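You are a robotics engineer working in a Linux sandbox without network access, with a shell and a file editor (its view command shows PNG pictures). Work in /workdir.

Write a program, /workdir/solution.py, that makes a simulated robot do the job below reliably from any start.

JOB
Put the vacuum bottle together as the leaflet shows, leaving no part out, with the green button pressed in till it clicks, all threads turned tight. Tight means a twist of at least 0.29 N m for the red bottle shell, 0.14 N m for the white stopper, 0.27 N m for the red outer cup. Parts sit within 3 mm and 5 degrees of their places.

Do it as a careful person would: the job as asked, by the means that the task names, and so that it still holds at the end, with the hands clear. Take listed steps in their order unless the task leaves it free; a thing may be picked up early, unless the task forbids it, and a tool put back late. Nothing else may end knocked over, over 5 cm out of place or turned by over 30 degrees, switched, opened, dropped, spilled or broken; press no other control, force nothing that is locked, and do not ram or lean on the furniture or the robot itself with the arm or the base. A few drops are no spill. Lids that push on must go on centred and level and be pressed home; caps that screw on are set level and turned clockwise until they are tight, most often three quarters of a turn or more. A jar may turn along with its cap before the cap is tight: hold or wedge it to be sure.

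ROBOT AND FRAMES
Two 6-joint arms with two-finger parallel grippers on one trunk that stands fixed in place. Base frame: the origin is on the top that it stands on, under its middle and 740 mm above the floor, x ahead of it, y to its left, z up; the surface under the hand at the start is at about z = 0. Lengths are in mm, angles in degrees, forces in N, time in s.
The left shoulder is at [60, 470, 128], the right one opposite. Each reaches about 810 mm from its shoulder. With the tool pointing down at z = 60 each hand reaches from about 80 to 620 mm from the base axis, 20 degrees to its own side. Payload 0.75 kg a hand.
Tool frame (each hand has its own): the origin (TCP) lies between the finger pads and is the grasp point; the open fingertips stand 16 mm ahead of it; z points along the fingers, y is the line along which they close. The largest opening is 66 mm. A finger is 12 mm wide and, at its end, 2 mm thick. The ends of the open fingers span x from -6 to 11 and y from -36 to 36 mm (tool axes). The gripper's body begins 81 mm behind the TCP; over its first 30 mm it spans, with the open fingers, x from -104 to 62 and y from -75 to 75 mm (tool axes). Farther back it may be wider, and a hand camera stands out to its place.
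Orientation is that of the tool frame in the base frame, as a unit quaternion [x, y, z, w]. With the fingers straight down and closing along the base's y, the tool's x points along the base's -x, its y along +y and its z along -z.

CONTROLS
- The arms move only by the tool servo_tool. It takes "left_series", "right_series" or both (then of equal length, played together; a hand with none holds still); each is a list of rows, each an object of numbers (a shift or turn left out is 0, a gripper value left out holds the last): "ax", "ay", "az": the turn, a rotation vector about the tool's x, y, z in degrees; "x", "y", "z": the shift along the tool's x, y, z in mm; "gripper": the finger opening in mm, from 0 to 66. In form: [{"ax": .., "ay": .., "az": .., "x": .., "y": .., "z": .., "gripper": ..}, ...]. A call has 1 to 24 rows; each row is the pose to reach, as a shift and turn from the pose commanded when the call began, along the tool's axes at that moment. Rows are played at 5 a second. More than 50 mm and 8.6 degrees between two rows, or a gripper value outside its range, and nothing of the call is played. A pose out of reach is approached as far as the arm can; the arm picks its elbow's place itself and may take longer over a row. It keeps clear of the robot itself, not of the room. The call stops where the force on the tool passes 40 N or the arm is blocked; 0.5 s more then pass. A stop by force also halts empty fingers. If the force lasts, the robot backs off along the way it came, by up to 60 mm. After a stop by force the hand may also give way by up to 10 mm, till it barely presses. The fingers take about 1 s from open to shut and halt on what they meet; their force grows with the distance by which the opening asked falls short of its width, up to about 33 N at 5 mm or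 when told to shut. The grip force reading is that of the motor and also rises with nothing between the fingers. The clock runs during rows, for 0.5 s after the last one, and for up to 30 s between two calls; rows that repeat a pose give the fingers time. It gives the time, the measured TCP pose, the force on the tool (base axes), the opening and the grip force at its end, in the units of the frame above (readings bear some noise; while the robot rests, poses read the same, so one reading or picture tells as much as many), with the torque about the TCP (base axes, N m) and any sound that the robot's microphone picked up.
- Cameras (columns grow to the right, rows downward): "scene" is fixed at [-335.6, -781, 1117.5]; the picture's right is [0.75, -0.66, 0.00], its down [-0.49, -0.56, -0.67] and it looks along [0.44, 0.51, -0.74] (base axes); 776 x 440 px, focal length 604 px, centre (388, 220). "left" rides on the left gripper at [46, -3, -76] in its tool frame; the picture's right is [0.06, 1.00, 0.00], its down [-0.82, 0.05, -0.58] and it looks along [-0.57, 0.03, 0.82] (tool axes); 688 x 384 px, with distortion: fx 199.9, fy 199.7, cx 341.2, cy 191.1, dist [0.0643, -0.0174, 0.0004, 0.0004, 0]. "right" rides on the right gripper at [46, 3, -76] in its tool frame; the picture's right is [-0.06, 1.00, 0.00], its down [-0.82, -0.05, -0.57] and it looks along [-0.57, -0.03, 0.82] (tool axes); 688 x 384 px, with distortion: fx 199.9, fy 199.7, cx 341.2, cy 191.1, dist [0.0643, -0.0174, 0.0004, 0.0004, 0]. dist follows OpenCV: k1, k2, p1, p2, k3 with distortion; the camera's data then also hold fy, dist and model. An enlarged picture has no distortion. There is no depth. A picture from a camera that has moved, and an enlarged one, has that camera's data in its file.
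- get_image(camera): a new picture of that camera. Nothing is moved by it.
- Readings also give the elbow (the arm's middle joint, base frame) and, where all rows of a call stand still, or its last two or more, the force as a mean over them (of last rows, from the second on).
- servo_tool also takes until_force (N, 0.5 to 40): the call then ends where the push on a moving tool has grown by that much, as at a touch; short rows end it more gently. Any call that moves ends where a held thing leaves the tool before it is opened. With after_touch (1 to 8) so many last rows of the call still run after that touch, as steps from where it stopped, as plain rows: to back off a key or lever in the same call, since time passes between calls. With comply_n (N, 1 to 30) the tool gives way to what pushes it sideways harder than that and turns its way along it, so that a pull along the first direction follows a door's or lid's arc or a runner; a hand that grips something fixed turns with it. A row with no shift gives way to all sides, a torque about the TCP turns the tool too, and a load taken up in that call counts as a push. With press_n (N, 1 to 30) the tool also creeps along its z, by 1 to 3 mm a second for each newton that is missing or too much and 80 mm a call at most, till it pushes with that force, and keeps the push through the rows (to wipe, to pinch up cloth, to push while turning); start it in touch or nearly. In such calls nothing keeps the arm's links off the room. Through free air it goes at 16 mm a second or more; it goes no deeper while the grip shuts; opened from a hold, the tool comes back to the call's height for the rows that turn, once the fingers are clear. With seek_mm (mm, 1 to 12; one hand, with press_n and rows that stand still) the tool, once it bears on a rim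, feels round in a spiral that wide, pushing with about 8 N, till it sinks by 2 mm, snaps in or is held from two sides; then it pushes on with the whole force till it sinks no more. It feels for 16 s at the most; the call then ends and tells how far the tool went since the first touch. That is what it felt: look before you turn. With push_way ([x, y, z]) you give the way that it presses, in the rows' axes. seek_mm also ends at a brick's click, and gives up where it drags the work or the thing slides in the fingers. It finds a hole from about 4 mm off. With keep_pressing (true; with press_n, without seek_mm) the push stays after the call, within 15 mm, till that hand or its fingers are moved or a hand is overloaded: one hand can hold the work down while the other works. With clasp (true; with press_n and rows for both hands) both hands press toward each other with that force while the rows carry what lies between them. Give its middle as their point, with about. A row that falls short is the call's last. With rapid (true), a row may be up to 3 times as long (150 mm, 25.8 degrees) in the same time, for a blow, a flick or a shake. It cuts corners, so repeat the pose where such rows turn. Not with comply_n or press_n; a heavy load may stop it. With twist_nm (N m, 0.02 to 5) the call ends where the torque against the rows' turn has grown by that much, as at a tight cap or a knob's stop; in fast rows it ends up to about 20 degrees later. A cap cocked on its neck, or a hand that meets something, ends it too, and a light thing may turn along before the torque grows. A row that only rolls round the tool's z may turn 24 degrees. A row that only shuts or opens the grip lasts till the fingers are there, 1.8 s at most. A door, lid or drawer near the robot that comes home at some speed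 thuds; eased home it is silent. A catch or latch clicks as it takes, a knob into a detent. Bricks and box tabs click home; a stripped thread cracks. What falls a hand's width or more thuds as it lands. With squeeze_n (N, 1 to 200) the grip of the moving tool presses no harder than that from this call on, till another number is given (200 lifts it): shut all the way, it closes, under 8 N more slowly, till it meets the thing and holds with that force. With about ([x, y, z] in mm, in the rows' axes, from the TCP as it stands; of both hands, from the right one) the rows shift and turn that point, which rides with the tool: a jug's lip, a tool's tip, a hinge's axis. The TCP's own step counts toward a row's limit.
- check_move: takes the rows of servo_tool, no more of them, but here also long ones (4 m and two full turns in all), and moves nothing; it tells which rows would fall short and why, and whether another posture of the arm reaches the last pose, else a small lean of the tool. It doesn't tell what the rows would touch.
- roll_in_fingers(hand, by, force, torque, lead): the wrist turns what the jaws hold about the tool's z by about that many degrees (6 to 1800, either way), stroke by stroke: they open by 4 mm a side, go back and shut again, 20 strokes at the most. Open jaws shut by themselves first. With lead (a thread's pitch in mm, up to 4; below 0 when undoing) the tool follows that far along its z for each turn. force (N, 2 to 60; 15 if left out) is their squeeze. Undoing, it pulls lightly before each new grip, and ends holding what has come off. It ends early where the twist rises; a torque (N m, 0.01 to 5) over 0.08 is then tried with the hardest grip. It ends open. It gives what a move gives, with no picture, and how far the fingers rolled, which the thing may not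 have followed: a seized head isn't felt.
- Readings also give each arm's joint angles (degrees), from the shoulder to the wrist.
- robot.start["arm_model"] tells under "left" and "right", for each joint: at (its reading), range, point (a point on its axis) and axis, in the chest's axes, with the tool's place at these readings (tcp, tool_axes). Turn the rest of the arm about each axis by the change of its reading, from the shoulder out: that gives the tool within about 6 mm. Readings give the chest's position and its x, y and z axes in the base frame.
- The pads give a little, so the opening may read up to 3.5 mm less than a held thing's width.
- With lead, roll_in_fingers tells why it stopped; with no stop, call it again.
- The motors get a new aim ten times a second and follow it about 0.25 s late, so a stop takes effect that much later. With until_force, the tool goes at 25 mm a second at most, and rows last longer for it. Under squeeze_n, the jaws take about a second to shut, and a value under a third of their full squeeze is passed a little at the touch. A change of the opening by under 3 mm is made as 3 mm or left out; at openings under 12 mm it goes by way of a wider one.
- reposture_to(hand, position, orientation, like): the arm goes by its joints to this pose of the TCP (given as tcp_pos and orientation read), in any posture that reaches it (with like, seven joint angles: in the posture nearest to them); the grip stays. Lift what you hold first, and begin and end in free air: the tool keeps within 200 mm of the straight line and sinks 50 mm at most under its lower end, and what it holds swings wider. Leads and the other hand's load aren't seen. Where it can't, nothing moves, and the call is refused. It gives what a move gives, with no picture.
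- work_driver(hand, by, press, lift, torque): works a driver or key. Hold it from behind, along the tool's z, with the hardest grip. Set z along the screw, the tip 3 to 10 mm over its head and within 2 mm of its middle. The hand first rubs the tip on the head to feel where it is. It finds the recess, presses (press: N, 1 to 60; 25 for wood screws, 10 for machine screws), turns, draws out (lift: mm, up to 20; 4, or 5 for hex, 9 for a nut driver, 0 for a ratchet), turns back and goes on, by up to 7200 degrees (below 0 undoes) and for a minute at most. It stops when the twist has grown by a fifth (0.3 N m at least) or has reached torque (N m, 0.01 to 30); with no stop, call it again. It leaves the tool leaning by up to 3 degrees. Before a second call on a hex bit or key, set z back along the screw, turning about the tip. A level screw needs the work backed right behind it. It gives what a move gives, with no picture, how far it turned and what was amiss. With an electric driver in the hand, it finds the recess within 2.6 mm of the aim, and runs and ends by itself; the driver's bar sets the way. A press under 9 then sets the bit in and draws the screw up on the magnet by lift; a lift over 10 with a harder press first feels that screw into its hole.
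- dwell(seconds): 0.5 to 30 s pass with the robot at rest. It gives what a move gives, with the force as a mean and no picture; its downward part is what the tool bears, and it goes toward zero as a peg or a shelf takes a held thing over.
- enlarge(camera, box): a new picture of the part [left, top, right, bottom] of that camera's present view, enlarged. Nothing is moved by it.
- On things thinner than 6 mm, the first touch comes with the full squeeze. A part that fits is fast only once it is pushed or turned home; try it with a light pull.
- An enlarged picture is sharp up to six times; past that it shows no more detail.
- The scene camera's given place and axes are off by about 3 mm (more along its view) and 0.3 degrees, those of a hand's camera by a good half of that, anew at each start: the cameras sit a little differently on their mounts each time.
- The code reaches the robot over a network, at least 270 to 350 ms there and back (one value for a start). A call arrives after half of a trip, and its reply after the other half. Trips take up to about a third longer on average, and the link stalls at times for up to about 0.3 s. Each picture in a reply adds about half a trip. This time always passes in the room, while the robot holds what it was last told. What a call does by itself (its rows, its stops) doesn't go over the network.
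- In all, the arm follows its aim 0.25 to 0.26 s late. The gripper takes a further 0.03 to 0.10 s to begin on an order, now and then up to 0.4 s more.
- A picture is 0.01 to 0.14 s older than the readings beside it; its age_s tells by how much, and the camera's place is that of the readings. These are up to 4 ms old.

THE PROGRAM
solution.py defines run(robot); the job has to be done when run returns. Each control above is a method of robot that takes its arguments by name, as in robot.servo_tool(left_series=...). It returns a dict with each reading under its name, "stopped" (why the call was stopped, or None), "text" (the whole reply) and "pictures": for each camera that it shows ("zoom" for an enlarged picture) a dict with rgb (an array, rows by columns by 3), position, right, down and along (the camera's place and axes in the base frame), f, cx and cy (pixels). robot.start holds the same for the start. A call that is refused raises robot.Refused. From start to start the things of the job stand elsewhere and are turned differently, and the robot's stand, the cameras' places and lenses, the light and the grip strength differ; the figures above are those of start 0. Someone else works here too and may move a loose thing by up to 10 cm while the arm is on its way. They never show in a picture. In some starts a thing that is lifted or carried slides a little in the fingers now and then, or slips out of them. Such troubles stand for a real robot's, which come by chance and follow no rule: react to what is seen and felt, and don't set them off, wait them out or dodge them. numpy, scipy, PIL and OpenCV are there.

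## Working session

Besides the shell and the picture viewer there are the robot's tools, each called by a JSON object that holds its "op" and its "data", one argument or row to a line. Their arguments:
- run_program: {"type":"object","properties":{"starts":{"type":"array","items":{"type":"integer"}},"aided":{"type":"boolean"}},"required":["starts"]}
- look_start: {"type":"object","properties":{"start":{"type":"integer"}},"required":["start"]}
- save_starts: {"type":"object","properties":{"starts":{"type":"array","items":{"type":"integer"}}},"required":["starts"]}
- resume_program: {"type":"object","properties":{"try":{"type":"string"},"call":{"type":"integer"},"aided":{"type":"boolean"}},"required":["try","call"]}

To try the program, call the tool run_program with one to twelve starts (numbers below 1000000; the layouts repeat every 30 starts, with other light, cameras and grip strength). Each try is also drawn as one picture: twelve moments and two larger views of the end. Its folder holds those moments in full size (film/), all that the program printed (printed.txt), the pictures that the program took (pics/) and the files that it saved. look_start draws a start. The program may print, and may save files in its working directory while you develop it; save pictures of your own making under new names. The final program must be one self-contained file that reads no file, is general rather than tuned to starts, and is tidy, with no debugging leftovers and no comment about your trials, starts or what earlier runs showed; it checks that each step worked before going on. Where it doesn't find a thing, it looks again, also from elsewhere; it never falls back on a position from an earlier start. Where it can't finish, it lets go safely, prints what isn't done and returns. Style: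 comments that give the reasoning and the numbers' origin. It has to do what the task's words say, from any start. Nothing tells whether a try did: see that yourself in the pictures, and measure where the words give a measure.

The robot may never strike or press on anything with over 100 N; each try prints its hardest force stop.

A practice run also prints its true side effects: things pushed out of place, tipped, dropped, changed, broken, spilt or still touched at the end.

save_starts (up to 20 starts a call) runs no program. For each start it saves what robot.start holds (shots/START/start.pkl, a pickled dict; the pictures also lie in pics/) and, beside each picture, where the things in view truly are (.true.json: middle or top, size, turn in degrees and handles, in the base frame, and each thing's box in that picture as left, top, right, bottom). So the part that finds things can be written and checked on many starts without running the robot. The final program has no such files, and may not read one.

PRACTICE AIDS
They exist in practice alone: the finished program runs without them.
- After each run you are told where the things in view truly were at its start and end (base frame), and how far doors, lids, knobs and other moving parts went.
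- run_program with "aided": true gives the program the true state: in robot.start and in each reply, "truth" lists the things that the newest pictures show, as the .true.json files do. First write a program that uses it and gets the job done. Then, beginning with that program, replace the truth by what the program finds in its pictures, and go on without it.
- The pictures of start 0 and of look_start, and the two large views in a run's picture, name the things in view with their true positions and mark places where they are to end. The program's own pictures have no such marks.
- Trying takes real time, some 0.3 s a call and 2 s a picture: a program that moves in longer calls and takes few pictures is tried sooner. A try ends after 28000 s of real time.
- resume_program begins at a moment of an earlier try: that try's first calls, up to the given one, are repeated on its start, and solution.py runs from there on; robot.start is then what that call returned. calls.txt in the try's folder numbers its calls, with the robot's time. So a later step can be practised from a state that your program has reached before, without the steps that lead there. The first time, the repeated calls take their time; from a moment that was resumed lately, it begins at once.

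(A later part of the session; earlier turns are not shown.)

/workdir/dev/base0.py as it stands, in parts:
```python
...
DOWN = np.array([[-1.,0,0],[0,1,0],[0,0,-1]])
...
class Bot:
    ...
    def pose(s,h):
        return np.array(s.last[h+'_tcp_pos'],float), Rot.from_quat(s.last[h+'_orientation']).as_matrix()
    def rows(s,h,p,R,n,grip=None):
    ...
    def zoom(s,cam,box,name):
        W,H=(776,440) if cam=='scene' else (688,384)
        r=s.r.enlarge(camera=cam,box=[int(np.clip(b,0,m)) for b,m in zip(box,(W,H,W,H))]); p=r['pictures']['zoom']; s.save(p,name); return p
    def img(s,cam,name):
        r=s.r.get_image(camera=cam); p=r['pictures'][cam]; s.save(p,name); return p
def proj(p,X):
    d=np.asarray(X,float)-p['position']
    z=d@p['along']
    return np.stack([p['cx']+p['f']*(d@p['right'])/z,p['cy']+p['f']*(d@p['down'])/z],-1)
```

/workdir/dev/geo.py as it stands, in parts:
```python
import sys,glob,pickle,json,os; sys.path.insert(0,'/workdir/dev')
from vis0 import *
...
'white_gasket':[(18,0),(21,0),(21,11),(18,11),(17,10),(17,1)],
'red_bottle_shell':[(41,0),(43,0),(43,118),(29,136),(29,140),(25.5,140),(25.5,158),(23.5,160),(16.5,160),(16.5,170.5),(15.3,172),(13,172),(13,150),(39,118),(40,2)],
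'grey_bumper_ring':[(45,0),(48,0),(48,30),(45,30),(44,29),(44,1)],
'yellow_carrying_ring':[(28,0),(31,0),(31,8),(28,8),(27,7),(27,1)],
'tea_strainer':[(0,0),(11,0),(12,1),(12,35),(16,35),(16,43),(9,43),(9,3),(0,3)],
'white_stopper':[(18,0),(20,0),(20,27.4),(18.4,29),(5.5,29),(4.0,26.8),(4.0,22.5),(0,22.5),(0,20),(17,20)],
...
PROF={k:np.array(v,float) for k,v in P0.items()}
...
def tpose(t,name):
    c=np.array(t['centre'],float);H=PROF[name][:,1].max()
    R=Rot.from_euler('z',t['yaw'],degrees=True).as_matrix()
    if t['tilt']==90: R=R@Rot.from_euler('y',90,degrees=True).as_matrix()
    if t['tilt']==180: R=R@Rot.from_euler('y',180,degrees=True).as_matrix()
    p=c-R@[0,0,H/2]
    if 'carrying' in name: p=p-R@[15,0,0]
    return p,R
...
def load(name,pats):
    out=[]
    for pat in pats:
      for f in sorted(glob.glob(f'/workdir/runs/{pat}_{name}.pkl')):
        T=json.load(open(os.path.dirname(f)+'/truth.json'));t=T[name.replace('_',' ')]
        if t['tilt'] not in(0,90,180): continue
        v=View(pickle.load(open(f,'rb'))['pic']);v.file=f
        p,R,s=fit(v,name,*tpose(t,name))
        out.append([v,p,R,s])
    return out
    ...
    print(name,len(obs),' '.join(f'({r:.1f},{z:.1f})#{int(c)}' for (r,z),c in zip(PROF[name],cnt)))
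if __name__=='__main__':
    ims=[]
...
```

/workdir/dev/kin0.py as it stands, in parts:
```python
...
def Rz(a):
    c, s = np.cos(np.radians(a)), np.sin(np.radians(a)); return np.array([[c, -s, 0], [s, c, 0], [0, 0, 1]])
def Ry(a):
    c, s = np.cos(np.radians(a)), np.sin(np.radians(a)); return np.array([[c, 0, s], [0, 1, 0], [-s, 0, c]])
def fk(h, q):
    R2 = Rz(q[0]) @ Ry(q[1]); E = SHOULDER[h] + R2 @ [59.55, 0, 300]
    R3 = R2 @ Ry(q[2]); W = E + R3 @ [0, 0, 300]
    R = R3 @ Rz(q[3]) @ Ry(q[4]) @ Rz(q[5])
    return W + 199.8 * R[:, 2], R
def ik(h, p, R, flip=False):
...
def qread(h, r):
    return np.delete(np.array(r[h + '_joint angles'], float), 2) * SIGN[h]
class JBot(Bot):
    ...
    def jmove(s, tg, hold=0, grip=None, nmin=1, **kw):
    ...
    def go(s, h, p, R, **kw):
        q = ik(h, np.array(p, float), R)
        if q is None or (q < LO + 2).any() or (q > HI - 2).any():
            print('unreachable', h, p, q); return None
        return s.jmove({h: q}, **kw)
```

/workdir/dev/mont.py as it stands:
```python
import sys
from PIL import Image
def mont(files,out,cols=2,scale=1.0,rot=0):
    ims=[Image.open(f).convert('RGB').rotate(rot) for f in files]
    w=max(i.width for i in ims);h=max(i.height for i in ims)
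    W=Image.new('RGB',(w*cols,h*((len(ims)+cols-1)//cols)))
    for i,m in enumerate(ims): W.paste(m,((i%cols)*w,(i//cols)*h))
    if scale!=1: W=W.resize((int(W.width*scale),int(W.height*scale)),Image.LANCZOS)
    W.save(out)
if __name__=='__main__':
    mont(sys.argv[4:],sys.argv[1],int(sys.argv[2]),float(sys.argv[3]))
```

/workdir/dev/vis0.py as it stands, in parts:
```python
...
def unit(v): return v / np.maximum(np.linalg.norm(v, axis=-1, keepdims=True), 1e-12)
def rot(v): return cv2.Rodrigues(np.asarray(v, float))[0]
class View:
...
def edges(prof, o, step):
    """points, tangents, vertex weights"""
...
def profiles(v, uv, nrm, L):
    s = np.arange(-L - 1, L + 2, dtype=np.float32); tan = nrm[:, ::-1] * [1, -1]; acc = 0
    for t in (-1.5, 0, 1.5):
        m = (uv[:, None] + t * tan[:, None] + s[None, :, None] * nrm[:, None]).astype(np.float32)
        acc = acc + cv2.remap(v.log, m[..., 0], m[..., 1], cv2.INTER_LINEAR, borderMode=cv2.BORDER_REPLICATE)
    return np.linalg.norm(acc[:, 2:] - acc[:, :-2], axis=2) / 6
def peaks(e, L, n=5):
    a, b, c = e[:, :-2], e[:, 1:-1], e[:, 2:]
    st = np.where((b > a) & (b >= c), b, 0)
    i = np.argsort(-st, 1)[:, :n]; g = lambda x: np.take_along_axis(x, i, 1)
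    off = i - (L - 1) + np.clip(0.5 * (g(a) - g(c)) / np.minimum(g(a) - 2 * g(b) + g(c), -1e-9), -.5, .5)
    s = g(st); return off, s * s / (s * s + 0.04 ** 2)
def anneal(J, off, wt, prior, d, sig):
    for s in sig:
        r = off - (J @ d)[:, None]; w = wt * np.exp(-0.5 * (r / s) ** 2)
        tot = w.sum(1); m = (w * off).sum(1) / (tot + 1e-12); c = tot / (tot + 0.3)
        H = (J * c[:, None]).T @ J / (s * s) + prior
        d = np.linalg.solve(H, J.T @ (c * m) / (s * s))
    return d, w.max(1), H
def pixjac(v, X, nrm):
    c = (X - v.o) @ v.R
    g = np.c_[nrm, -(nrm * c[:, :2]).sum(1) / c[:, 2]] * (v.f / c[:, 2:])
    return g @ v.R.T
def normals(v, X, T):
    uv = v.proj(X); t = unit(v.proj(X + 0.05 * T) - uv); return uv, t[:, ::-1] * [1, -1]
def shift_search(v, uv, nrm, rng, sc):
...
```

View /tmp/a.png

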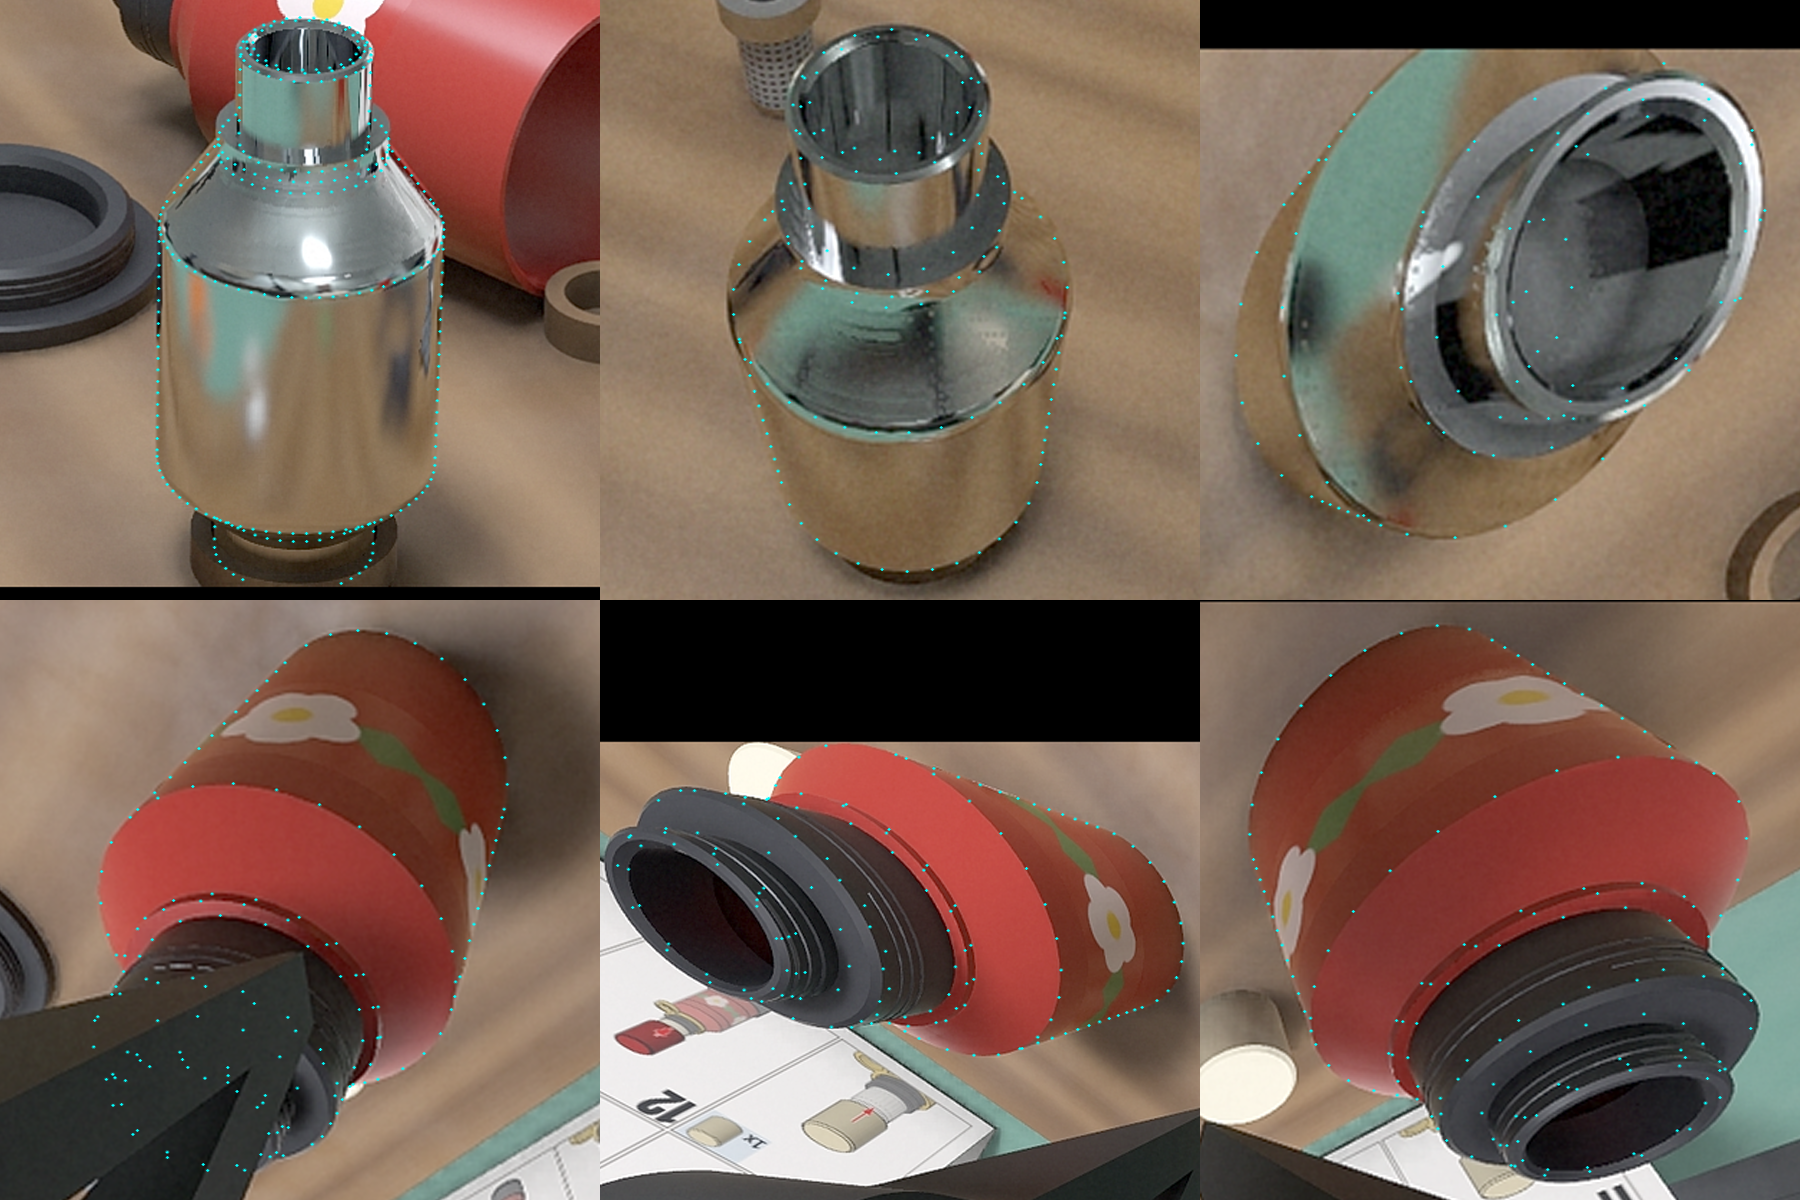

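```bash
cd /workdir
python3 - <<'EOF'
s=open('dev/geo.py').read()
s=s.replace("[(28,0),(31,0),(31,8),(28,8),(27,7),(27,1)]","[(26.5,0),(31,0),(31,8),(26.5,8)]")
s=s.replace("[(45,0),(48,0),(48,30),(45,30),(44,29),(44,1)]","[(44.9,0),(48,0),(48,30),(44.9,30),(44,27.7),(44,1)]")
s=s.replace("[(0,0),(11,0),(12,1),(12,35),(16,35),(16,43),(9,43),(9,3),(0,3)]","[(0,0),(11,0),(11.8,.7),(11.8,34),(16,34),(16,43),(9.6,43),(9.6,3),(0,3)]")
s=s.replace("[(41,0),(43,0),(43,118),(29,136),(29,140),(25.5,140),(25.5,158),(23.5,160),(16.5,160),(16.5,170.5),(15.3,172),(13,172),(13,150),(39,118),(40,2)]","[(41,0),(43,0),(43,116),(28.5,135),(28.5,138),(25.2,138),(25.2,159),(24.2,160),(16.6,160),(16.6,170.8),(15.8,172),(13.6,172),(13.6,150),(39,118),(40,2)]")
open('dev/geo.py','w').write(s)
EOF
cat > dev/camfit.py <<'EOF'
import sys; sys.path.insert(0,'/workdir/dev')
from geo import *
exec(open('/workdir/dev/base0.py').read());exec(open('/workdir/dev/kin0.py').read())
def world_edges(v,T,px=4):
    Xs,Ts=[],[]
    y0=T['bottle foot']['centre'][1]
    C=np.array([[178,y0-450,8],[548,y0-450,8],[548,y0+450,8],[178,y0+450,8.]])
    for a,b in zip(C,np.roll(C,-1,0)):
        u=np.arange(0,1,8/np.linalg.norm(b-a))[:,None];Xs.append(a+u*(b-a));Ts.append(np.tile(unit(b-a),(len(u),1)))
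    for n,t in T.items():
        n=n.replace(' ','_')
        if n not in PROF or t['tilt']!=0 or 'liner' in n: continue
        p,R=tpose(t,n);P,Tt,W=edges(PROF[n],R.T@(v.o-p),px*np.linalg.norm(p-v.o)/v.f)
        Xs.append(p+P@R.T);Ts.append(Tt@R.T)
    X,Tt=np.concatenate(Xs),np.concatenate(Ts)
    k=(X-v.o)@v.R[:,2]>30;X,Tt=X[k],Tt[k]
    uv,n=normals(v,X,Tt);u,w=uv.T
    k=(u>2)&(u<v.w-3)&(w>2)&(w<v.h-3)
    if v.w<700: k&=(w<140+0.12*abs(u-340))|(abs(u-338)<45)
    return X[k],uv[k],n[k]
def camfit(v,T):
    o0,R0=v.o.copy(),v.R.copy()
    X,uv,n=world_edges(v,T)
    if len(X)<80: return 0,None
    best=None
    for it in range(2):
        X,uv,n=world_edges(v,T)
        sh,s=shift_search(v,uv,n,24,.5)
        u=np.median(uv,0);a=unit(np.r_[(u-v.c)/v.f,1]);b=unit(np.r_[(u+sh-v.c)/v.f,1])
        v.R=rot(v.R@np.cross(b,a))@v.R
    for L,sig in((20,(9,8,7,6,5,4)),(12,(4,3,3,2)),(8,(2,2,1.5)),(5,(1.5,1,1)),(4,(1,.8,.8))):
        X,uv,n=world_edges(v,T);off,wt=peaks(profiles(v,uv,n,L),L)
        g=pixjac(v,X,n);J=-np.c_[g,np.cross(X-v.o,g)]
        d,w,H=anneal(J,off,wt,np.diag([5.**-2]*3+[.03**-2]*3),np.zeros(6),sig)
        v.o=v.o+d[:3];v.R=rot(d[3:])@v.R
    return w.mean(),H
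if __name__=='__main__':
  out=[]
  for d in sorted(glob.glob('/workdir/runs/00[67]*')):
    T=json.load(open(d+'/truth.json'))
    for f in sorted(glob.glob(d+'/*_full.pkl')):
        D=pickle.load(open(f,'rb'));v=View(D['pic']);o0,R0=v.o.copy(),v.R.copy()
        h=min(('left','right'),key=lambda h:np.linalg.norm(v.o-D['last'][h+'_tcp_pos']))
        s,H=camfit(v,T)
        if s<.55: continue
        dR=v.R@R0.T;tcp=np.array(D['last'][h+'_tcp_pos']);q=qread(h,D['last'])
        dt=v.o+dR@(tcp-o0)-tcp;w=Rot.from_matrix(dR).as_rotvec(degrees=True)
        qt=ik(h,tcp+dt,dR@Rot.from_quat(D['last'][h+'_orientation']).as_matrix(),q[4]<0)
        print(d[-9:],h[0],'%.2f'%s,q.round(),'dt',dt.round(1),'w',w.round(1),'dq',(qt-q).round(1))
EOF
python3 dev/camfit.py
```

```text
6_start10 l 0.70 [-41. -20. 113.  -0.  87. -41.] dt [-3.2 -1.6 -0.3] w [-1.7 -0.1  1.5] dq [ 0.3 -1.1  1.  -1.2 -1.1 -1.3]
6_start10 l 0.69 [-32.  -8. 102.  -0.  86. -72.] dt [-4.1 -2.2  0.4] w [-1.4 -0.5  1.7] dq [-0.2 -1.2  1.1 -0.8 -1.1 -1.9]
6_start10 l 0.61 [-30.   5.  87.  -4.  79.  20.] dt [ 0.  -1.2  1.7] w [-1.9 -0.3  1.6] dq [ 0.5 -0.8  0.8 -1.3 -1.4 -1. ]
6_start10 l 0.66 [-56.   3.  92.  -1.  66.   4.] dt [-1.7 -0.5  1. ] w [-2.   0.6  1.6] dq [ 0.2 -0.9  1.4 -1.2 -1.8 -1.3]
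6_start10 l 0.68 [-69.  16.  72.   0.  92. -69.] dt [-1.1 -0.4  0.1] w [-1.3  1.4  1.4] dq [ 0.5 -0.6  0.7 -1.5 -1.  -0.9]
6_start10 l 0.62 [-67.  18.  72.  23.  70. -52.] dt [-3.3 -0.  -1.1] w [-1.9  0.8  0.9] dq [-0.  -0.9  1.5 -0.7 -1.6 -1.7]
6_start10 l 0.63 [-62. -21. 113.   1.  86.  38.] dt [-4.  -3.7 -2.5] w [-1.7  0.3  1.5] dq [-0.3 -0.6  1.  -1.1 -1.8 -1.8]
6_start10 r 0.70 [ 41. -20. 112.   0.  87.  41.] dt [-2.4  3.4 -2.1] w [ 1.9 -0.4  0.4] dq [ 0.  -0.9  1.2  1.2 -1.9 -0.4]
6_start10 r 0.68 [ 32.  -8. 102.   0.  86.  71.] dt [-3.2  2.2 -1.6] w [ 2.  -0.9  0.4] dq [-0.1 -1.4  1.8  1.2 -2.3 -0.6]
6_start10 r 0.69 [ 30.   5.  87.   4.  79. -20.] dt [ 0.4  2.5 -0.7] w [ 1.9 -0.9  0.3] dq [-0.3 -0.9  1.5  1.3 -2.4 -0.9]
6_start10 r 0.65 [57.  4. 91.  1. 66. -4.] dt [-1.4  4.2  0.9] w [ 1.8 -0.1  0.3] dq [ 0.  -0.4  0.7  1.2 -1.9 -0.4]
6_start10 r 0.65 [69. 16. 72. -0. 93. 68.] dt [-1.   3.2 -1.4] w [2.  1.3 0.5] dq [-0.5 -0.5  0.9  1.8 -1.9 -0.8]
6_start10 r 0.67 [ 67.  18.  72. -23.  70.  52.] dt [-2.   2.8 -1.3] w [1.5 0.4 1.1] dq [-0.1 -0.7  1.3  1.1 -2.2 -0.4]
6_start10 r 0.74 [ 62. -20. 113.  -0.  87. -38.] dt [-2.5  5.1 -2.5] w [2.1 0.5 0.4] dq [-0.2 -0.4  0.8  1.6 -2.1 -0.5]
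6_start22 l 0.59 [-32.  -8. 102.  -0.  86. -71.] dt [-10.2  -6.7   2.2] w [ 1.9 -2.6  2.3] dq [-4.  -1.6  1.2  3.1 -0.5 -6.6]
6_start22 l 0.69 [-30.   5.  87.  -4.  79.  20.] dt [ 3.7 -0.1  0.5] w [-0.6  0.8  3.5] dq [ 0.4  0.7 -1.1 -0.4  0.5 -3.1]
6_start22 l 0.65 [-56.   4.  90.  -1.  67.   4.] dt [3.  0.1 3.2] w [-1.   1.4  3.5] dq [ 0.7  0.2 -0.7 -0.7  0.4 -3. ]
6_start22 l 0.72 [-62. -21. 114.   0.  86.  38.] dt [ 0.2 -2.9 -1.6] w [-0.1 -0.1  3.7] dq [-0.3  0.5 -0.1  0.  -0.5 -4. ]
6_start22 r 0.74 [ 41. -20. 112.   0.  88.  41.] dt [-2.6  1.7  0. ] w [ 0.6 -0.2  0.6] dq [ 0.4 -0.4  0.4  0.4 -0.4 -0.3]
6_start22 r 0.73 [ 33.  -8. 102.   0.  86.  72.] dt [-2.5  2.1  0.3] w [ 0.6 -0.2  0.5] dq [ 0.3 -0.4  0.4  0.4 -0.5 -0.3]
6_start22 r 0.68 [ 30.   5.  87.   4.  79. -20.] dt [ 0.4 -0.1  0.5] w [ 0.9 -0.5  0.6] dq [-0.4 -0.6  0.7  0.7 -1.  -1. ]
6_start22 r 0.74 [56.  3. 92.  1. 66. -4.] dt [-1.9  0.4  0.5] w [ 0.7 -0.4  0.5] dq [ 0.2 -0.7  1.   0.3 -1.1 -0.4]
6_start22 r 0.69 [69. 16. 72. -0. 93. 68.] dt [-2.7  1.  -0.9] w [0.5 0.3 0.7] dq [ 0.2 -0.2  0.6  0.3 -0.7 -0.4]
6_start22 r 0.75 [ 67.  19.  72. -23.  70.  52.] dt [-1.5  0.2 -1.5] w [0.1 0.1 0.7] dq [ 0.1 -0.3  0.8  0.3 -0.9 -0.3]
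6_start22 r 0.78 [ 62. -20. 113.  -0.  87. -38.] dt [-1.1  1.9 -0.8] w [1.  0.4 0.6] dq [-0.1 -0.2  0.3  0.7 -0.8 -0.7]
6_start25 l 0.81 [-42. -20. 112.  -0.  87. -41.] dt [-7.2 -3.2  3.3] w [-2.5  1.   2.5] dq [ 0.2 -1.3  0.5 -2.4 -0.2 -2.2]
6_start25 l 0.76 [-30.   6.  86.  -4.  79.  20.] dt [-2.9  0.5  4.7] w [-3.   0.7  2.6] dq [ 1.2 -1.3  1.  -2.8 -0.8 -1.3]
6_start25 l 0.66 [-69.  16.  72.   0.  92. -68.] dt [-8.9 -3.1  0.6] w [-1.   1.5  2.3] dq [-0.4 -0.4  0.5 -1.7 -0.5 -2.8]
6_start25 r 0.70 [ 41. -21. 113.   0.  87.  41.] dt [5.1 0.  0.9] w [-2.8 -2.5 -0.3] dq [ 2.2  0.7 -0.7 -3.7  0.   2.7]
6_start25 r 0.69 [ 32.  -8. 102.   0.  86.  72.] dt [ 4.  -1.1  1.3] w [-3.1 -2.  -0.3] dq [ 1.7  0.5 -0.8 -3.6  0.3  2.1]
6_start25 r 0.69 [ 30.   5.  86.   4.  79. -20.] dt [ 3.3  1.9 -0.3] w [-2.9 -1.4 -0.2] dq [ 1.7  0.9 -1.3 -3.5  0.5  2. ]
6_start25 r 0.67 [56.  3. 92.  1. 66. -4.] dt [1.5 4.2 0.2] w [-1.8 -2.6 -0.2] dq [ 1.8  0.9 -1.1 -3.9  0.3  2.4]
6_start25 r 0.73 [68. 16. 72. -0. 92. 68.] dt [ 3.6  3.5 -1.8] w [-1.4 -3.3 -0.6] dq [ 1.4  1.1 -1.2 -3.8  0.2  1.8]
6_start25 r 0.67 [ 68.  18.  72. -23.  70.  52.] dt [0.5 6.7 4.6] w [-1.  -2.9 -0.4] dq [ 1.5  1.4 -2.1 -3.6  1.3  1.7]
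6_start25 r 0.77 [ 62. -20. 113.  -0.  87. -38.] dt [ 4.4  3.3 -0.1] w [-1.6 -3.1 -0.3] dq [ 2.3  0.9 -0.7 -3.5 -0.2  2.9]
7_start22 l 0.66 [-80. -42. 129.  54.  61.  99.] dt [ 0.4  1.9 -0.6] w [-3.5  1.6  2.2] dq [ 0.2 -0.3  0.3 -0.1 -0.1 -4.4]
7_start22 l 0.63 [-83. -28. 118.  55.  58.  99.] dt [7.  1.7 4.8] w [-3.4  2.9  2.1] dq [ 2.5 -0.1 -1.4 -2.8 -1.1 -1.3]
7_start22 l 0.68 [-82. -12. 105.  44.  42. 117.] dt [1.4 2.6 1. ] w [-2.7  2.8  2.2] dq [ 0.4 -0.6  0.5 -0.3 -0.5 -4. ]
7_start22 l 0.65 [ -20.  -34.  124.  -56.   38. -126.] dt [-1.8 -0.3 -0.9] w [-2.1  2.7  1.1] dq [-0.1 -0.3  0.3 -0.   0.1 -3.7]
7_start22 l 0.77 [-68. -38. 123.  42.  78.  93.] dt [-2.7 -0.4 -3.6] w [-3.  -0.3  3. ] dq [-1.1 -0.3  1.   0.7  0.1 -5.7]
7_start22 l 0.69 [-39. -35. 118. -28.  85. -99.] dt [ 0.9  4.5 -2. ] w [0.3 1.8 3.1] dq [ 1.7 -0.5  0.7 -0.5  0.5 -2. ]
7_start22 r 0.69 [  78.  -56.  151.  -53.   60. -104.] dt [-4.3  1.6 -1.1] w [-0.2  0.2  0.8] dq [ 2.2 -0.2  0.1 -0.1  1.3  0.7]
7_start22 r 0.72 [ 82. -39. 144. -59.  54. -95.] dt [-4.2  1.4 -1.3] w [-0.3  0.3  0.6] dq [ 1.2 -0.  -0.   0.4  0.6  0.1]
7_start22 r 0.71 [  82.  -19.  134.  -57.   34. -103.] dt [-3.1  1.  -0.7] w [-0.2  0.3  0.6] dq [ 0.3 -0.  -0.   1.  -0.2 -0.9]
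7_start22 r 0.71 [  1. -36. 140.  62.  48.  99.] dt [-0.5 -1.5  3.5] w [ 0.4 -1.  -0.4] dq [-0.5 -0.8  0.2  0.6  0.1 -0.6]
7_start22 r 0.69 [ 62. -50. 146. -45.  72. -98.] dt [-3.3  2.4 -1.1] w [0.  0.4 0.8] dq [ 1.4 -0.2  0.   0.4  0.7  0.2]
7_start22 r 0.66 [ 25. -43. 138.  20.  86.  83.] dt [-0.6  2.6  3. ] w [0.8 0.3 0.3] dq [ 0.   0.2 -0.5  0.8  0.3 -0.1]
```

```bash
cd /workdir
cat dev/base0.py dev/kin0.py > solution.py; cat >> solution.py <<'EOF'
def run(robot):
    b=JBot(robot)
    T={t['name']:t for t in robot.start['truth']}
    y0=T['bottle foot']['centre'][1]
    b.jmove({'right':np.array([10,-20,90,0,100,0.])})
    h='left';L=[]
    def qm():
        p,R=b.pose(h);return ik(h,p,R)
    def rec(tag): L.append((tag,b.q[h].copy(),qm(),qread(h,b.last),b.last[h+'_force'],b.last[h+'_wrist_torque'],b.last['time'],b.pose(h)[0]))
    def series(qs):
        p0,R0=fk(h,b.q[h]);rows=[]
        for q in qs:
            p,R=fk(h,q);rows.append(dict(zip(('x','y','z','ax','ay','az'),map(float,np.r_[R0.T@(p-p0),Rot.from_matrix(R0.T@R).as_rotvec(degrees=True)]))))
        b.last=robot.servo_tool(**{h+'_series':rows});b.q[h]=qs[-1].copy()
    q0=ik(h,np.array([308,y0+20,200.]),Rz(-60)@Ry(-20)@DOWN)
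    b.jmove({h:q0});rec('arrive')
    for i in range(3):
        b.last=robot.dwell(seconds=2);rec('dwell')
    u=np.array([1,1,-1,1,1,1.])
    for k in list(range(1,8))+list(range(6,-8,-1))+list(range(-6,1)):
        series([q0+0.25*k*u]);rec('step%d'%k)
    rng=np.random.default_rng(0)
    for amps,rep in(([1.5,-1.2,.9,-.6,.3],2),([1.2,-1,.8,-.6,.4,-.2],1),([1.2,-1,.85,-.7,.55,-.4,.25,-.1],2)):
        for t in range(4):
            series([q0+rng.choice([-1,1],6)*1.5]*3)
            series([q0+a*u for a in amps for _ in range(rep)]+[q0]*2);rec('dither%d'%len(amps))
    for t in range(6):
        s=rng.choice([-1,1],6);series([q0+s*1.5]*3);series([q0+s*1.5*(1-i/8) for i in range(1,9)]);rec('slow'+''.join('+' if x>0 else '-' for x in s))
    pickle.dump(L,open('fr.pkl','wb'))
    b.jmove({h:ik(h,np.array([300,y0+150,260.]),Ry(-30)@DOWN)})
    for w in (66,45,25,0):
        b.jmove({h:b.q[h]},hold=6,grip=w);b.zoom(h,[0,0,688,384],f'fing{w}');b.zoom(h,[226,120,456,248],f'fingz{w}')
        print(w,b.last[h+'_width'],b.last[h+'_finger_force'])
    b.go(h,[308,y0+5,80],Rz(0)@DOWN,grip=0)
    b.go(h,[308,y0+5,42],Rz(0)@DOWN,nmin=6,hold=3);b.zoom(h,[170,0,510,190],'in')
    b.go(h,[308,y0+5,32],Rz(0)@DOWN,nmin=6,hold=3);b.zoom(h,[170,0,510,190],'in2')
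    for dy in(25,45,65):
        r=b.go(h,[308,y0+dy,32],Rz(0)@DOWN,nmin=8,hold=2);print(r['left_tcp_pos'],r['left_force'],r['stopped'])
        if r['stopped']: break
    b.img('scene','end')
EOF
```

```text
(no output)
```

{"op": "run_program", "data": {
  "starts": [7],
  "aided": true
}}

```text
start 7: the program ran to its end; ended at 160 s after 91 calls; force stops 0; side effects: tea flask foot is still touched; picture: runs/008_start7/film.png
truly, at the start (base frame, mm): orange cushion middle [208.0, 52.0, 20.0], turned 93.0 degrees; bottle liner middle [318.0, -110.0, 81.0], turned -90.0 degrees; white gasket middle [230.0, -268.0, 14.0], turned 5.0 degrees; grey bumper ring middle [464.0, -214.0, 23.0], turned 149.0 degrees; yellow carrying ring middle [433.0, 446.0, 12.0], turned -175.0 degrees; tea strainer middle [489.0, 149.0, 30.0], turned -81.0 degrees; cream inner cup middle [426.0, 43.0, 30.0], turned 99.0 degrees; red bottle shell middle [343.0, 223.0, 51.0], turned -5.0 degrees; white stopper middle [210.0, 342.0, 23.0], turned 178.0 degrees; green pouring button middle [309.0, -335.0, 15.0], turned 61.0 degrees; red outer cup middle [531.0, -359.0, 41.0], turned -68.0 degrees; bottle foot middle [308.0, 60.0, 18.0], turned -90.0 degrees; bottle work board middle [363.0, 60.0, 10.0], turned -90.0 degrees; leaflet middle [656.0, 60.0, 133.0], turned -90.0 degrees
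truly, at the end (base frame, mm): orange cushion middle [208.0, 52.0, 20.0], turned 93.0 degrees; bottle liner middle [318.0, -110.0, 81.0], turned -90.0 degrees; white gasket middle [230.0, -268.0, 14.0], turned 5.0 degrees; grey bumper ring middle [464.0, -214.0, 23.0], turned 149.0 degrees; yellow carrying ring middle [433.0, 446.0, 12.0], turned -175.0 degrees; tea strainer middle [489.0, 149.0, 30.0], turned -81.0 degrees; cream inner cup middle [426.0, 43.0, 30.0], turned 99.0 degrees; red bottle shell middle [343.0, 223.0, 51.0], turned -5.0 degrees; white stopper middle [210.0, 342.0, 23.0], turned 178.0 degrees; green pouring button middle [309.0, -335.0, 15.0], turned 61.0 degrees; red outer cup middle [531.0, -359.0, 41.0], turned -68.0 degrees; bottle foot middle [302.0, 90.0, 18.0], turned -94.0 degrees; bottle work board middle [363.0, 60.0, 10.0], turned -90.0 degrees; yellow teacloth middle [307.0, -504.0, 26.0], its own corners [[310.0, -473.0, 1.0], [400.0, -546.0, 1.0], [336.0, -447.0, 1.0], [192.0, -516.0, 1.0]], 17% lying open; leaflet middle [656.0, 60.0, 133.0], turned -90.0 degrees
66 66.0 0.1
45 44.8 0.1
25 24.8 0.0
0 0.0 22.9
[305.8, 77.4, 33.3] [2.6, -5.5, 3.4] None
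[304.9, 94.6, 34.5] [2.4, -7.1, 2.8] None
[304.3, 113.6, 36.0] [2.5, -7.6, 4.2] None
```

```bash
cd /workdir
python3 - <<'EOF'
import pickle,numpy as np
np.set_printoptions(precision=2,suppress=True,linewidth=200)
exec(open('dev/base0.py').read());exec(open('dev/kin0.py').read())
L=pickle.load(open('runs/008_start7/fr.pkl','rb'))
for i,(tag,qc,qm,qr,F,M,t,p) in enumerate(L):
    if tag.startswith('step') and i%2: continue
    print('%-11s'%tag,(qm-qc).round(2),'perr',(p-fk('left',qc)[0]).round(1),F,'%.1f'%t, (qr-qm).round(1) if i<2 else '')
EOF
cd runs/008_start7; python3 ../../dev/mont.py /tmp/a.png 2 1 fing66.png fing25.png fingz66.png fingz0.png in.png in2.png
```

```text
arrive      [ 0.21  0.77 -0.27  0.23  0.16 -0.53] perr [ 2.8  0.1 -4.7] [2.5, -2.3, 1.4] 5.0 [ 0.   0.1 -0.1  0.1  0.1 -0. ]
dwell       [ 0.17  0.73 -0.16  0.28 -0.03 -0.53] perr [ 2.8 -0.1 -4.9] [2.8, -3.8, 1.2] 7.8 [ 0.   0.  -0.1  0.   0.1  0. ]
dwell       [ 0.17  0.73 -0.16  0.28 -0.03 -0.53] perr [ 2.8 -0.1 -4.9] [3.1, -3.7, 1.3] 10.6 
dwell       [ 0.17  0.73 -0.16  0.28 -0.03 -0.53] perr [ 2.8 -0.1 -4.9] [2.0, -3.5, 1.4] 13.5 
step1       [-0.07  0.52  0.03  0.02 -0.09 -0.41] perr [ 0.  -0.9 -4.3] [0.9, -2.5, 0.6] 14.5 
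step3       [-0.27 -0.01  0.61 -0.02 -0.23 -0.48] perr [-2.8  0.1 -3.5] [-1.7, 1.6, -1.4] 16.6 
step5       [-0.32 -0.26  0.43  0.13  0.22 -0.51] perr [-3.3  1.  -0.9] [-1.9, 3.9, -2.4] 18.7 
step7       [-0.46 -0.49  0.87  0.21 -0.29 -0.7 ] perr [-4.2  0.7 -1.2] [-2.5, 2.7, -1.8] 20.7 
step5       [ 0.07  0.06  0.24  0.52  0.36 -0.02] perr [ 0.7  2.9 -2.4] [-0.7, 2.6, 0.4] 22.9 
step3       [ 0.08  0.45 -0.19  0.4   0.37 -0.14] perr [ 1.6  1.  -2.9] [0.9, -1.5, 0.9] 25.0 
step1       [ 0.32  0.82 -0.37  0.17  0.17  0.2 ] perr [ 3.6  0.2 -4.5] [2.7, -3.2, 1.1] 27.1 
step-1      [ 0.19  0.69 -0.17  0.47  0.13  0.03] perr [ 3.1  0.7 -4.6] [2.1, -3.3, 0.6] 29.2 
step-3      [ 0.21  0.65 -0.08  0.35  0.03  0.03] perr [ 2.9  0.6 -4.8] [3.0, -2.8, 0.4] 31.3 
step-5      [ 0.24  0.75 -0.4   0.58  0.1  -0.06] perr [ 4.3  0.1 -3.7] [2.3, -3.1, 0.8] 33.4 
step-7      [ 0.14  0.88 -0.49  0.61  0.32 -0.12] perr [ 3.6 -0.2 -4.3] [2.2, -3.5, 0.3] 35.5 
step-5      [-0.35  0.35  0.07  0.1  -0.21 -0.6 ] perr [-1.7 -2.  -3. ] [0.8, -3.4, 1.4] 37.6 
step-3      [-0.56 -0.1   0.52  0.42 -0.21 -0.7 ] perr [-3.5 -0.4 -2.3] [0.1, 1.6, -1.0] 39.6 
step-1      [-0.45 -0.44  0.58  0.46 -0.03 -0.71] perr [-3.3  1.1 -0.2] [-2.6, 2.6, -1.3] 42.0 
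dither5     [-0.11  0.08  0.49  0.3  -0.13 -0.04] perr [-0.7  1.2 -3.7] [-0.4, -0.5, 0.0] 47.7 
dither5     [-0.08  0.23  0.33  0.39  0.04 -0.29] perr [-0.1  1.3 -4. ] [-0.3, 0.3, -0.6] 52.4 
dither5     [ 0.01  0.36  0.23  0.45  0.07 -0.12] perr [ 0.9  1.4 -4.5] [-0.1, -0.2, 0.4] 57.3 
dither5     [ 0.18  0.23  0.34  0.43 -0.17 -0.14] perr [ 2.1  1.9 -3.8] [-0.1, 0.1, -0.4] 61.9 
dither6     [-0.08  0.53  0.15  0.15 -0.16 -0.12] perr [ 0.2 -0.6 -5. ] [1.1, -1.8, -0.5] 65.8 
dither6     [-0.08  0.03  0.06  0.36 -0.27 -0.06] perr [ 0.8 -0.3 -0.3] [1.9, -1.7, 1.1] 69.7 
dither6     [-0.12 -0.12 -0.    0.32  0.16 -0.42] perr [-0.3  0.6  0.8] [0.3, 0.5, 1.1] 73.6 
dither6     [ 0.05 -0.02 -0.05  0.17  0.19 -0.05] perr [0.5 0.9 0.2] [-0.2, -0.4, -0.4] 77.4 
dither8     [-0.07  0.38  0.08  0.25  0.08 -0.09] perr [ 0.1  0.2 -3.7] [1.2, -2.4, -0.2] 83.3 
dither8     [-0.    0.38  0.21  0.09 -0.08  0.13] perr [ 0.2  0.2 -4.3] [2.2, -2.3, 1.3] 89.2 
dither8     [-0.13  0.12  0.15  0.26  0.03 -0.05] perr [-0.5  0.3 -2. ] [0.5, -0.9, 0.7] 95.1 
dither8     [-0.11  0.26 -0.11  0.04  0.04 -0.07] perr [-0.3 -0.9 -1.4] [0.9, -1.2, -0.2] 101.0 
slow--++-+  [-0.4  -0.45  0.75  0.52 -0.16 -0.07] perr [-2.9  1.6 -1. ] [-2.3, 3.6, -0.8] 104.9 
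slow+-++--  [ 0.29 -0.43  0.71  0.27 -0.1  -0.25] perr [ 1.1  4.2 -1. ] [-1.8, 2.1, -1.6] 108.8 
slow+++-+-  [ 0.32  0.85  0.56 -0.1   0.03 -0.38] perr [  1.2   2.3 -10.4] [0.4, -0.6, -1.1] 112.7 
slow-+--++  [-0.32  0.78 -0.24  0.1  -0.04  0.39] perr [-0.8 -2.9 -4.7] [2.6, -4.0, 1.6] 116.6 
slow---+-+  [-0.5  -0.53 -0.36  0.65  0.04  0.01] perr [-1.4 -1.5  6.5] [-0.1, -0.7, 2.1] 120.5 
slow--++--  [-0.29 -0.51  0.77  0.3  -0.14 -0.42] perr [-2.9  1.9 -0.7] [-2.0, 2.2, -1.1] 124.5 
```

View /tmp/a.png

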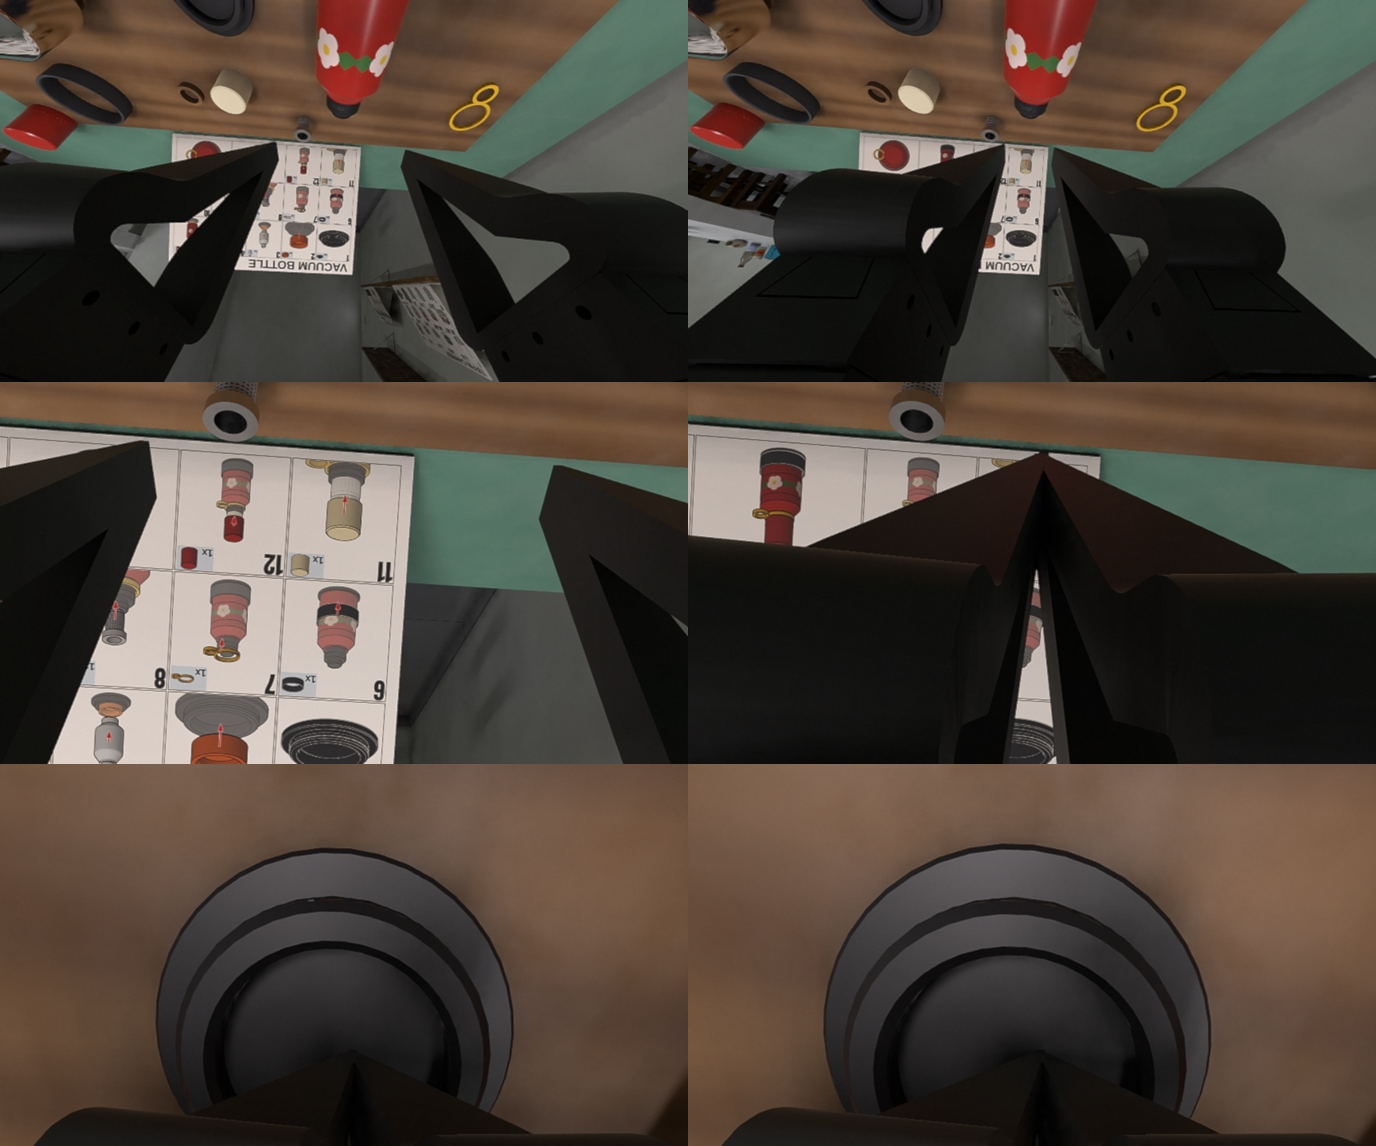

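```bash
cd /workdir
cat dev/base0.py dev/kin0.py > solution.py; cat >> solution.py <<'EOF'
def run(robot):
    b=JBot(robot)
    sc=robot.start['pictures']['scene']
    b.jmove({'left':np.array([0,-20,90,0,100,0.])})
    h='right';p=np.array([370,-420,190.])
    d=sc['position']-(p+[0,0,70]);d/=np.linalg.norm(d)
    z=np.array([0,0,-1.]);z-=d*(z@d);z/=np.linalg.norm(z)
    for k,(x,y) in enumerate(((d,np.cross(z,d)),(np.cross(-d,z),-d),(np.cross(d,z),d))):
        R=np.array([x,y,z]).T
        for w in((66,20) if k==0 else (66,)):
            if b.go(h,p,R,hold=5,grip=w) is None: continue
            u,v=proj(sc,p-R[:,2]*40);b.zoom('scene',[u-70,v-40,u+70,v+40],f'g{k}_{w}_near')
            u,v=proj(sc,p-R[:,2]*110);b.zoom('scene',[u-160,v-90,u+160,v+90],f'g{k}_{w}_far')
    # the fingers against a bright ground
    for h,y in(('left',250),('right',-250)):
        b.go(h,[430,y*.7,200],Rz(-np.sign(y)*25)@Ry(-25)@DOWN)
        for w in(66,48,30,12):
            b.jmove({h:b.q[h]},hold=6,grip=w);b.zoom(h,[0,0,688,384],f'f{h[0]}{w}');b.zoom(h,[226,120,456,248],f'f{h[0]}z{w}')
        b.jmove({h:np.array([0,-20,90,0,100,0.])})
EOF
```

```text
(no output)
```

{"op": "run_program", "data": {
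  "starts": [13]
}}

```text
start 13: the program ran to its end; ended at 69 s after 42 calls; force stops 0; side effects: none; picture: runs/009_start13/film.png
truly, at the start (base frame, mm): orange cushion middle [144.0, -103.0, 12.0], turned -169.0 degrees; bottle liner middle [318.0, -160.0, 81.0], turned -90.0 degrees; white gasket middle [193.0, -232.0, 14.0], turned 179.0 degrees; grey bumper ring middle [440.0, -258.0, 23.0], turned -81.0 degrees; yellow carrying ring middle [356.0, 423.0, 12.0], turned 129.0 degrees; tea strainer middle [456.0, -162.0, 30.0], turned -35.0 degrees; cream inner cup middle [506.0, 121.0, 30.0], turned 123.0 degrees; red bottle shell middle [423.0, 12.0, 51.0], turned 113.0 degrees; white stopper middle [167.0, 283.0, 20.0], turned -20.0 degrees; green pouring button middle [291.0, -344.0, 15.0], turned 101.0 degrees; red outer cup middle [503.0, -395.0, 41.0], turned 2.0 degrees; bottle foot middle [308.0, 10.0, 18.0], turned -90.0 degrees; bottle work board middle [363.0, 10.0, 10.0], turned -90.0 degrees; leaflet middle [656.0, 10.0, 133.0], turned -90.0 degrees
truly, at the end (base frame, mm): orange cushion middle [144.0, -103.0, 12.0], turned -169.0 degrees; bottle liner middle [318.0, -160.0, 81.0], turned -90.0 degrees; white gasket middle [193.0, -232.0, 14.0], turned 179.0 degrees; grey bumper ring middle [440.0, -258.0, 23.0], turned -81.0 degrees; yellow carrying ring middle [356.0, 423.0, 12.0], turned 129.0 degrees; tea strainer middle [456.0, -162.0, 30.0], turned -35.0 degrees; cream inner cup middle [506.0, 121.0, 30.0], turned 123.0 degrees; red bottle shell middle [423.0, 12.0, 51.0], turned 113.0 degrees; white stopper middle [167.0, 283.0, 20.0], turned -20.0 degrees; green pouring button middle [291.0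, -344.0, 15.0], turned 101.0 degrees; red outer cup middle [503.0, -395.0, 41.0], turned 2.0 degrees; yellow teacloth middle [307.0, -554.0, 26.0], its own corners [[310.0, -523.0, 1.0], [400.0, -596.0, 1.0], [336.0, -497.0, 1.0], [192.0, -566.0, 1.0]], 17% lying open
```

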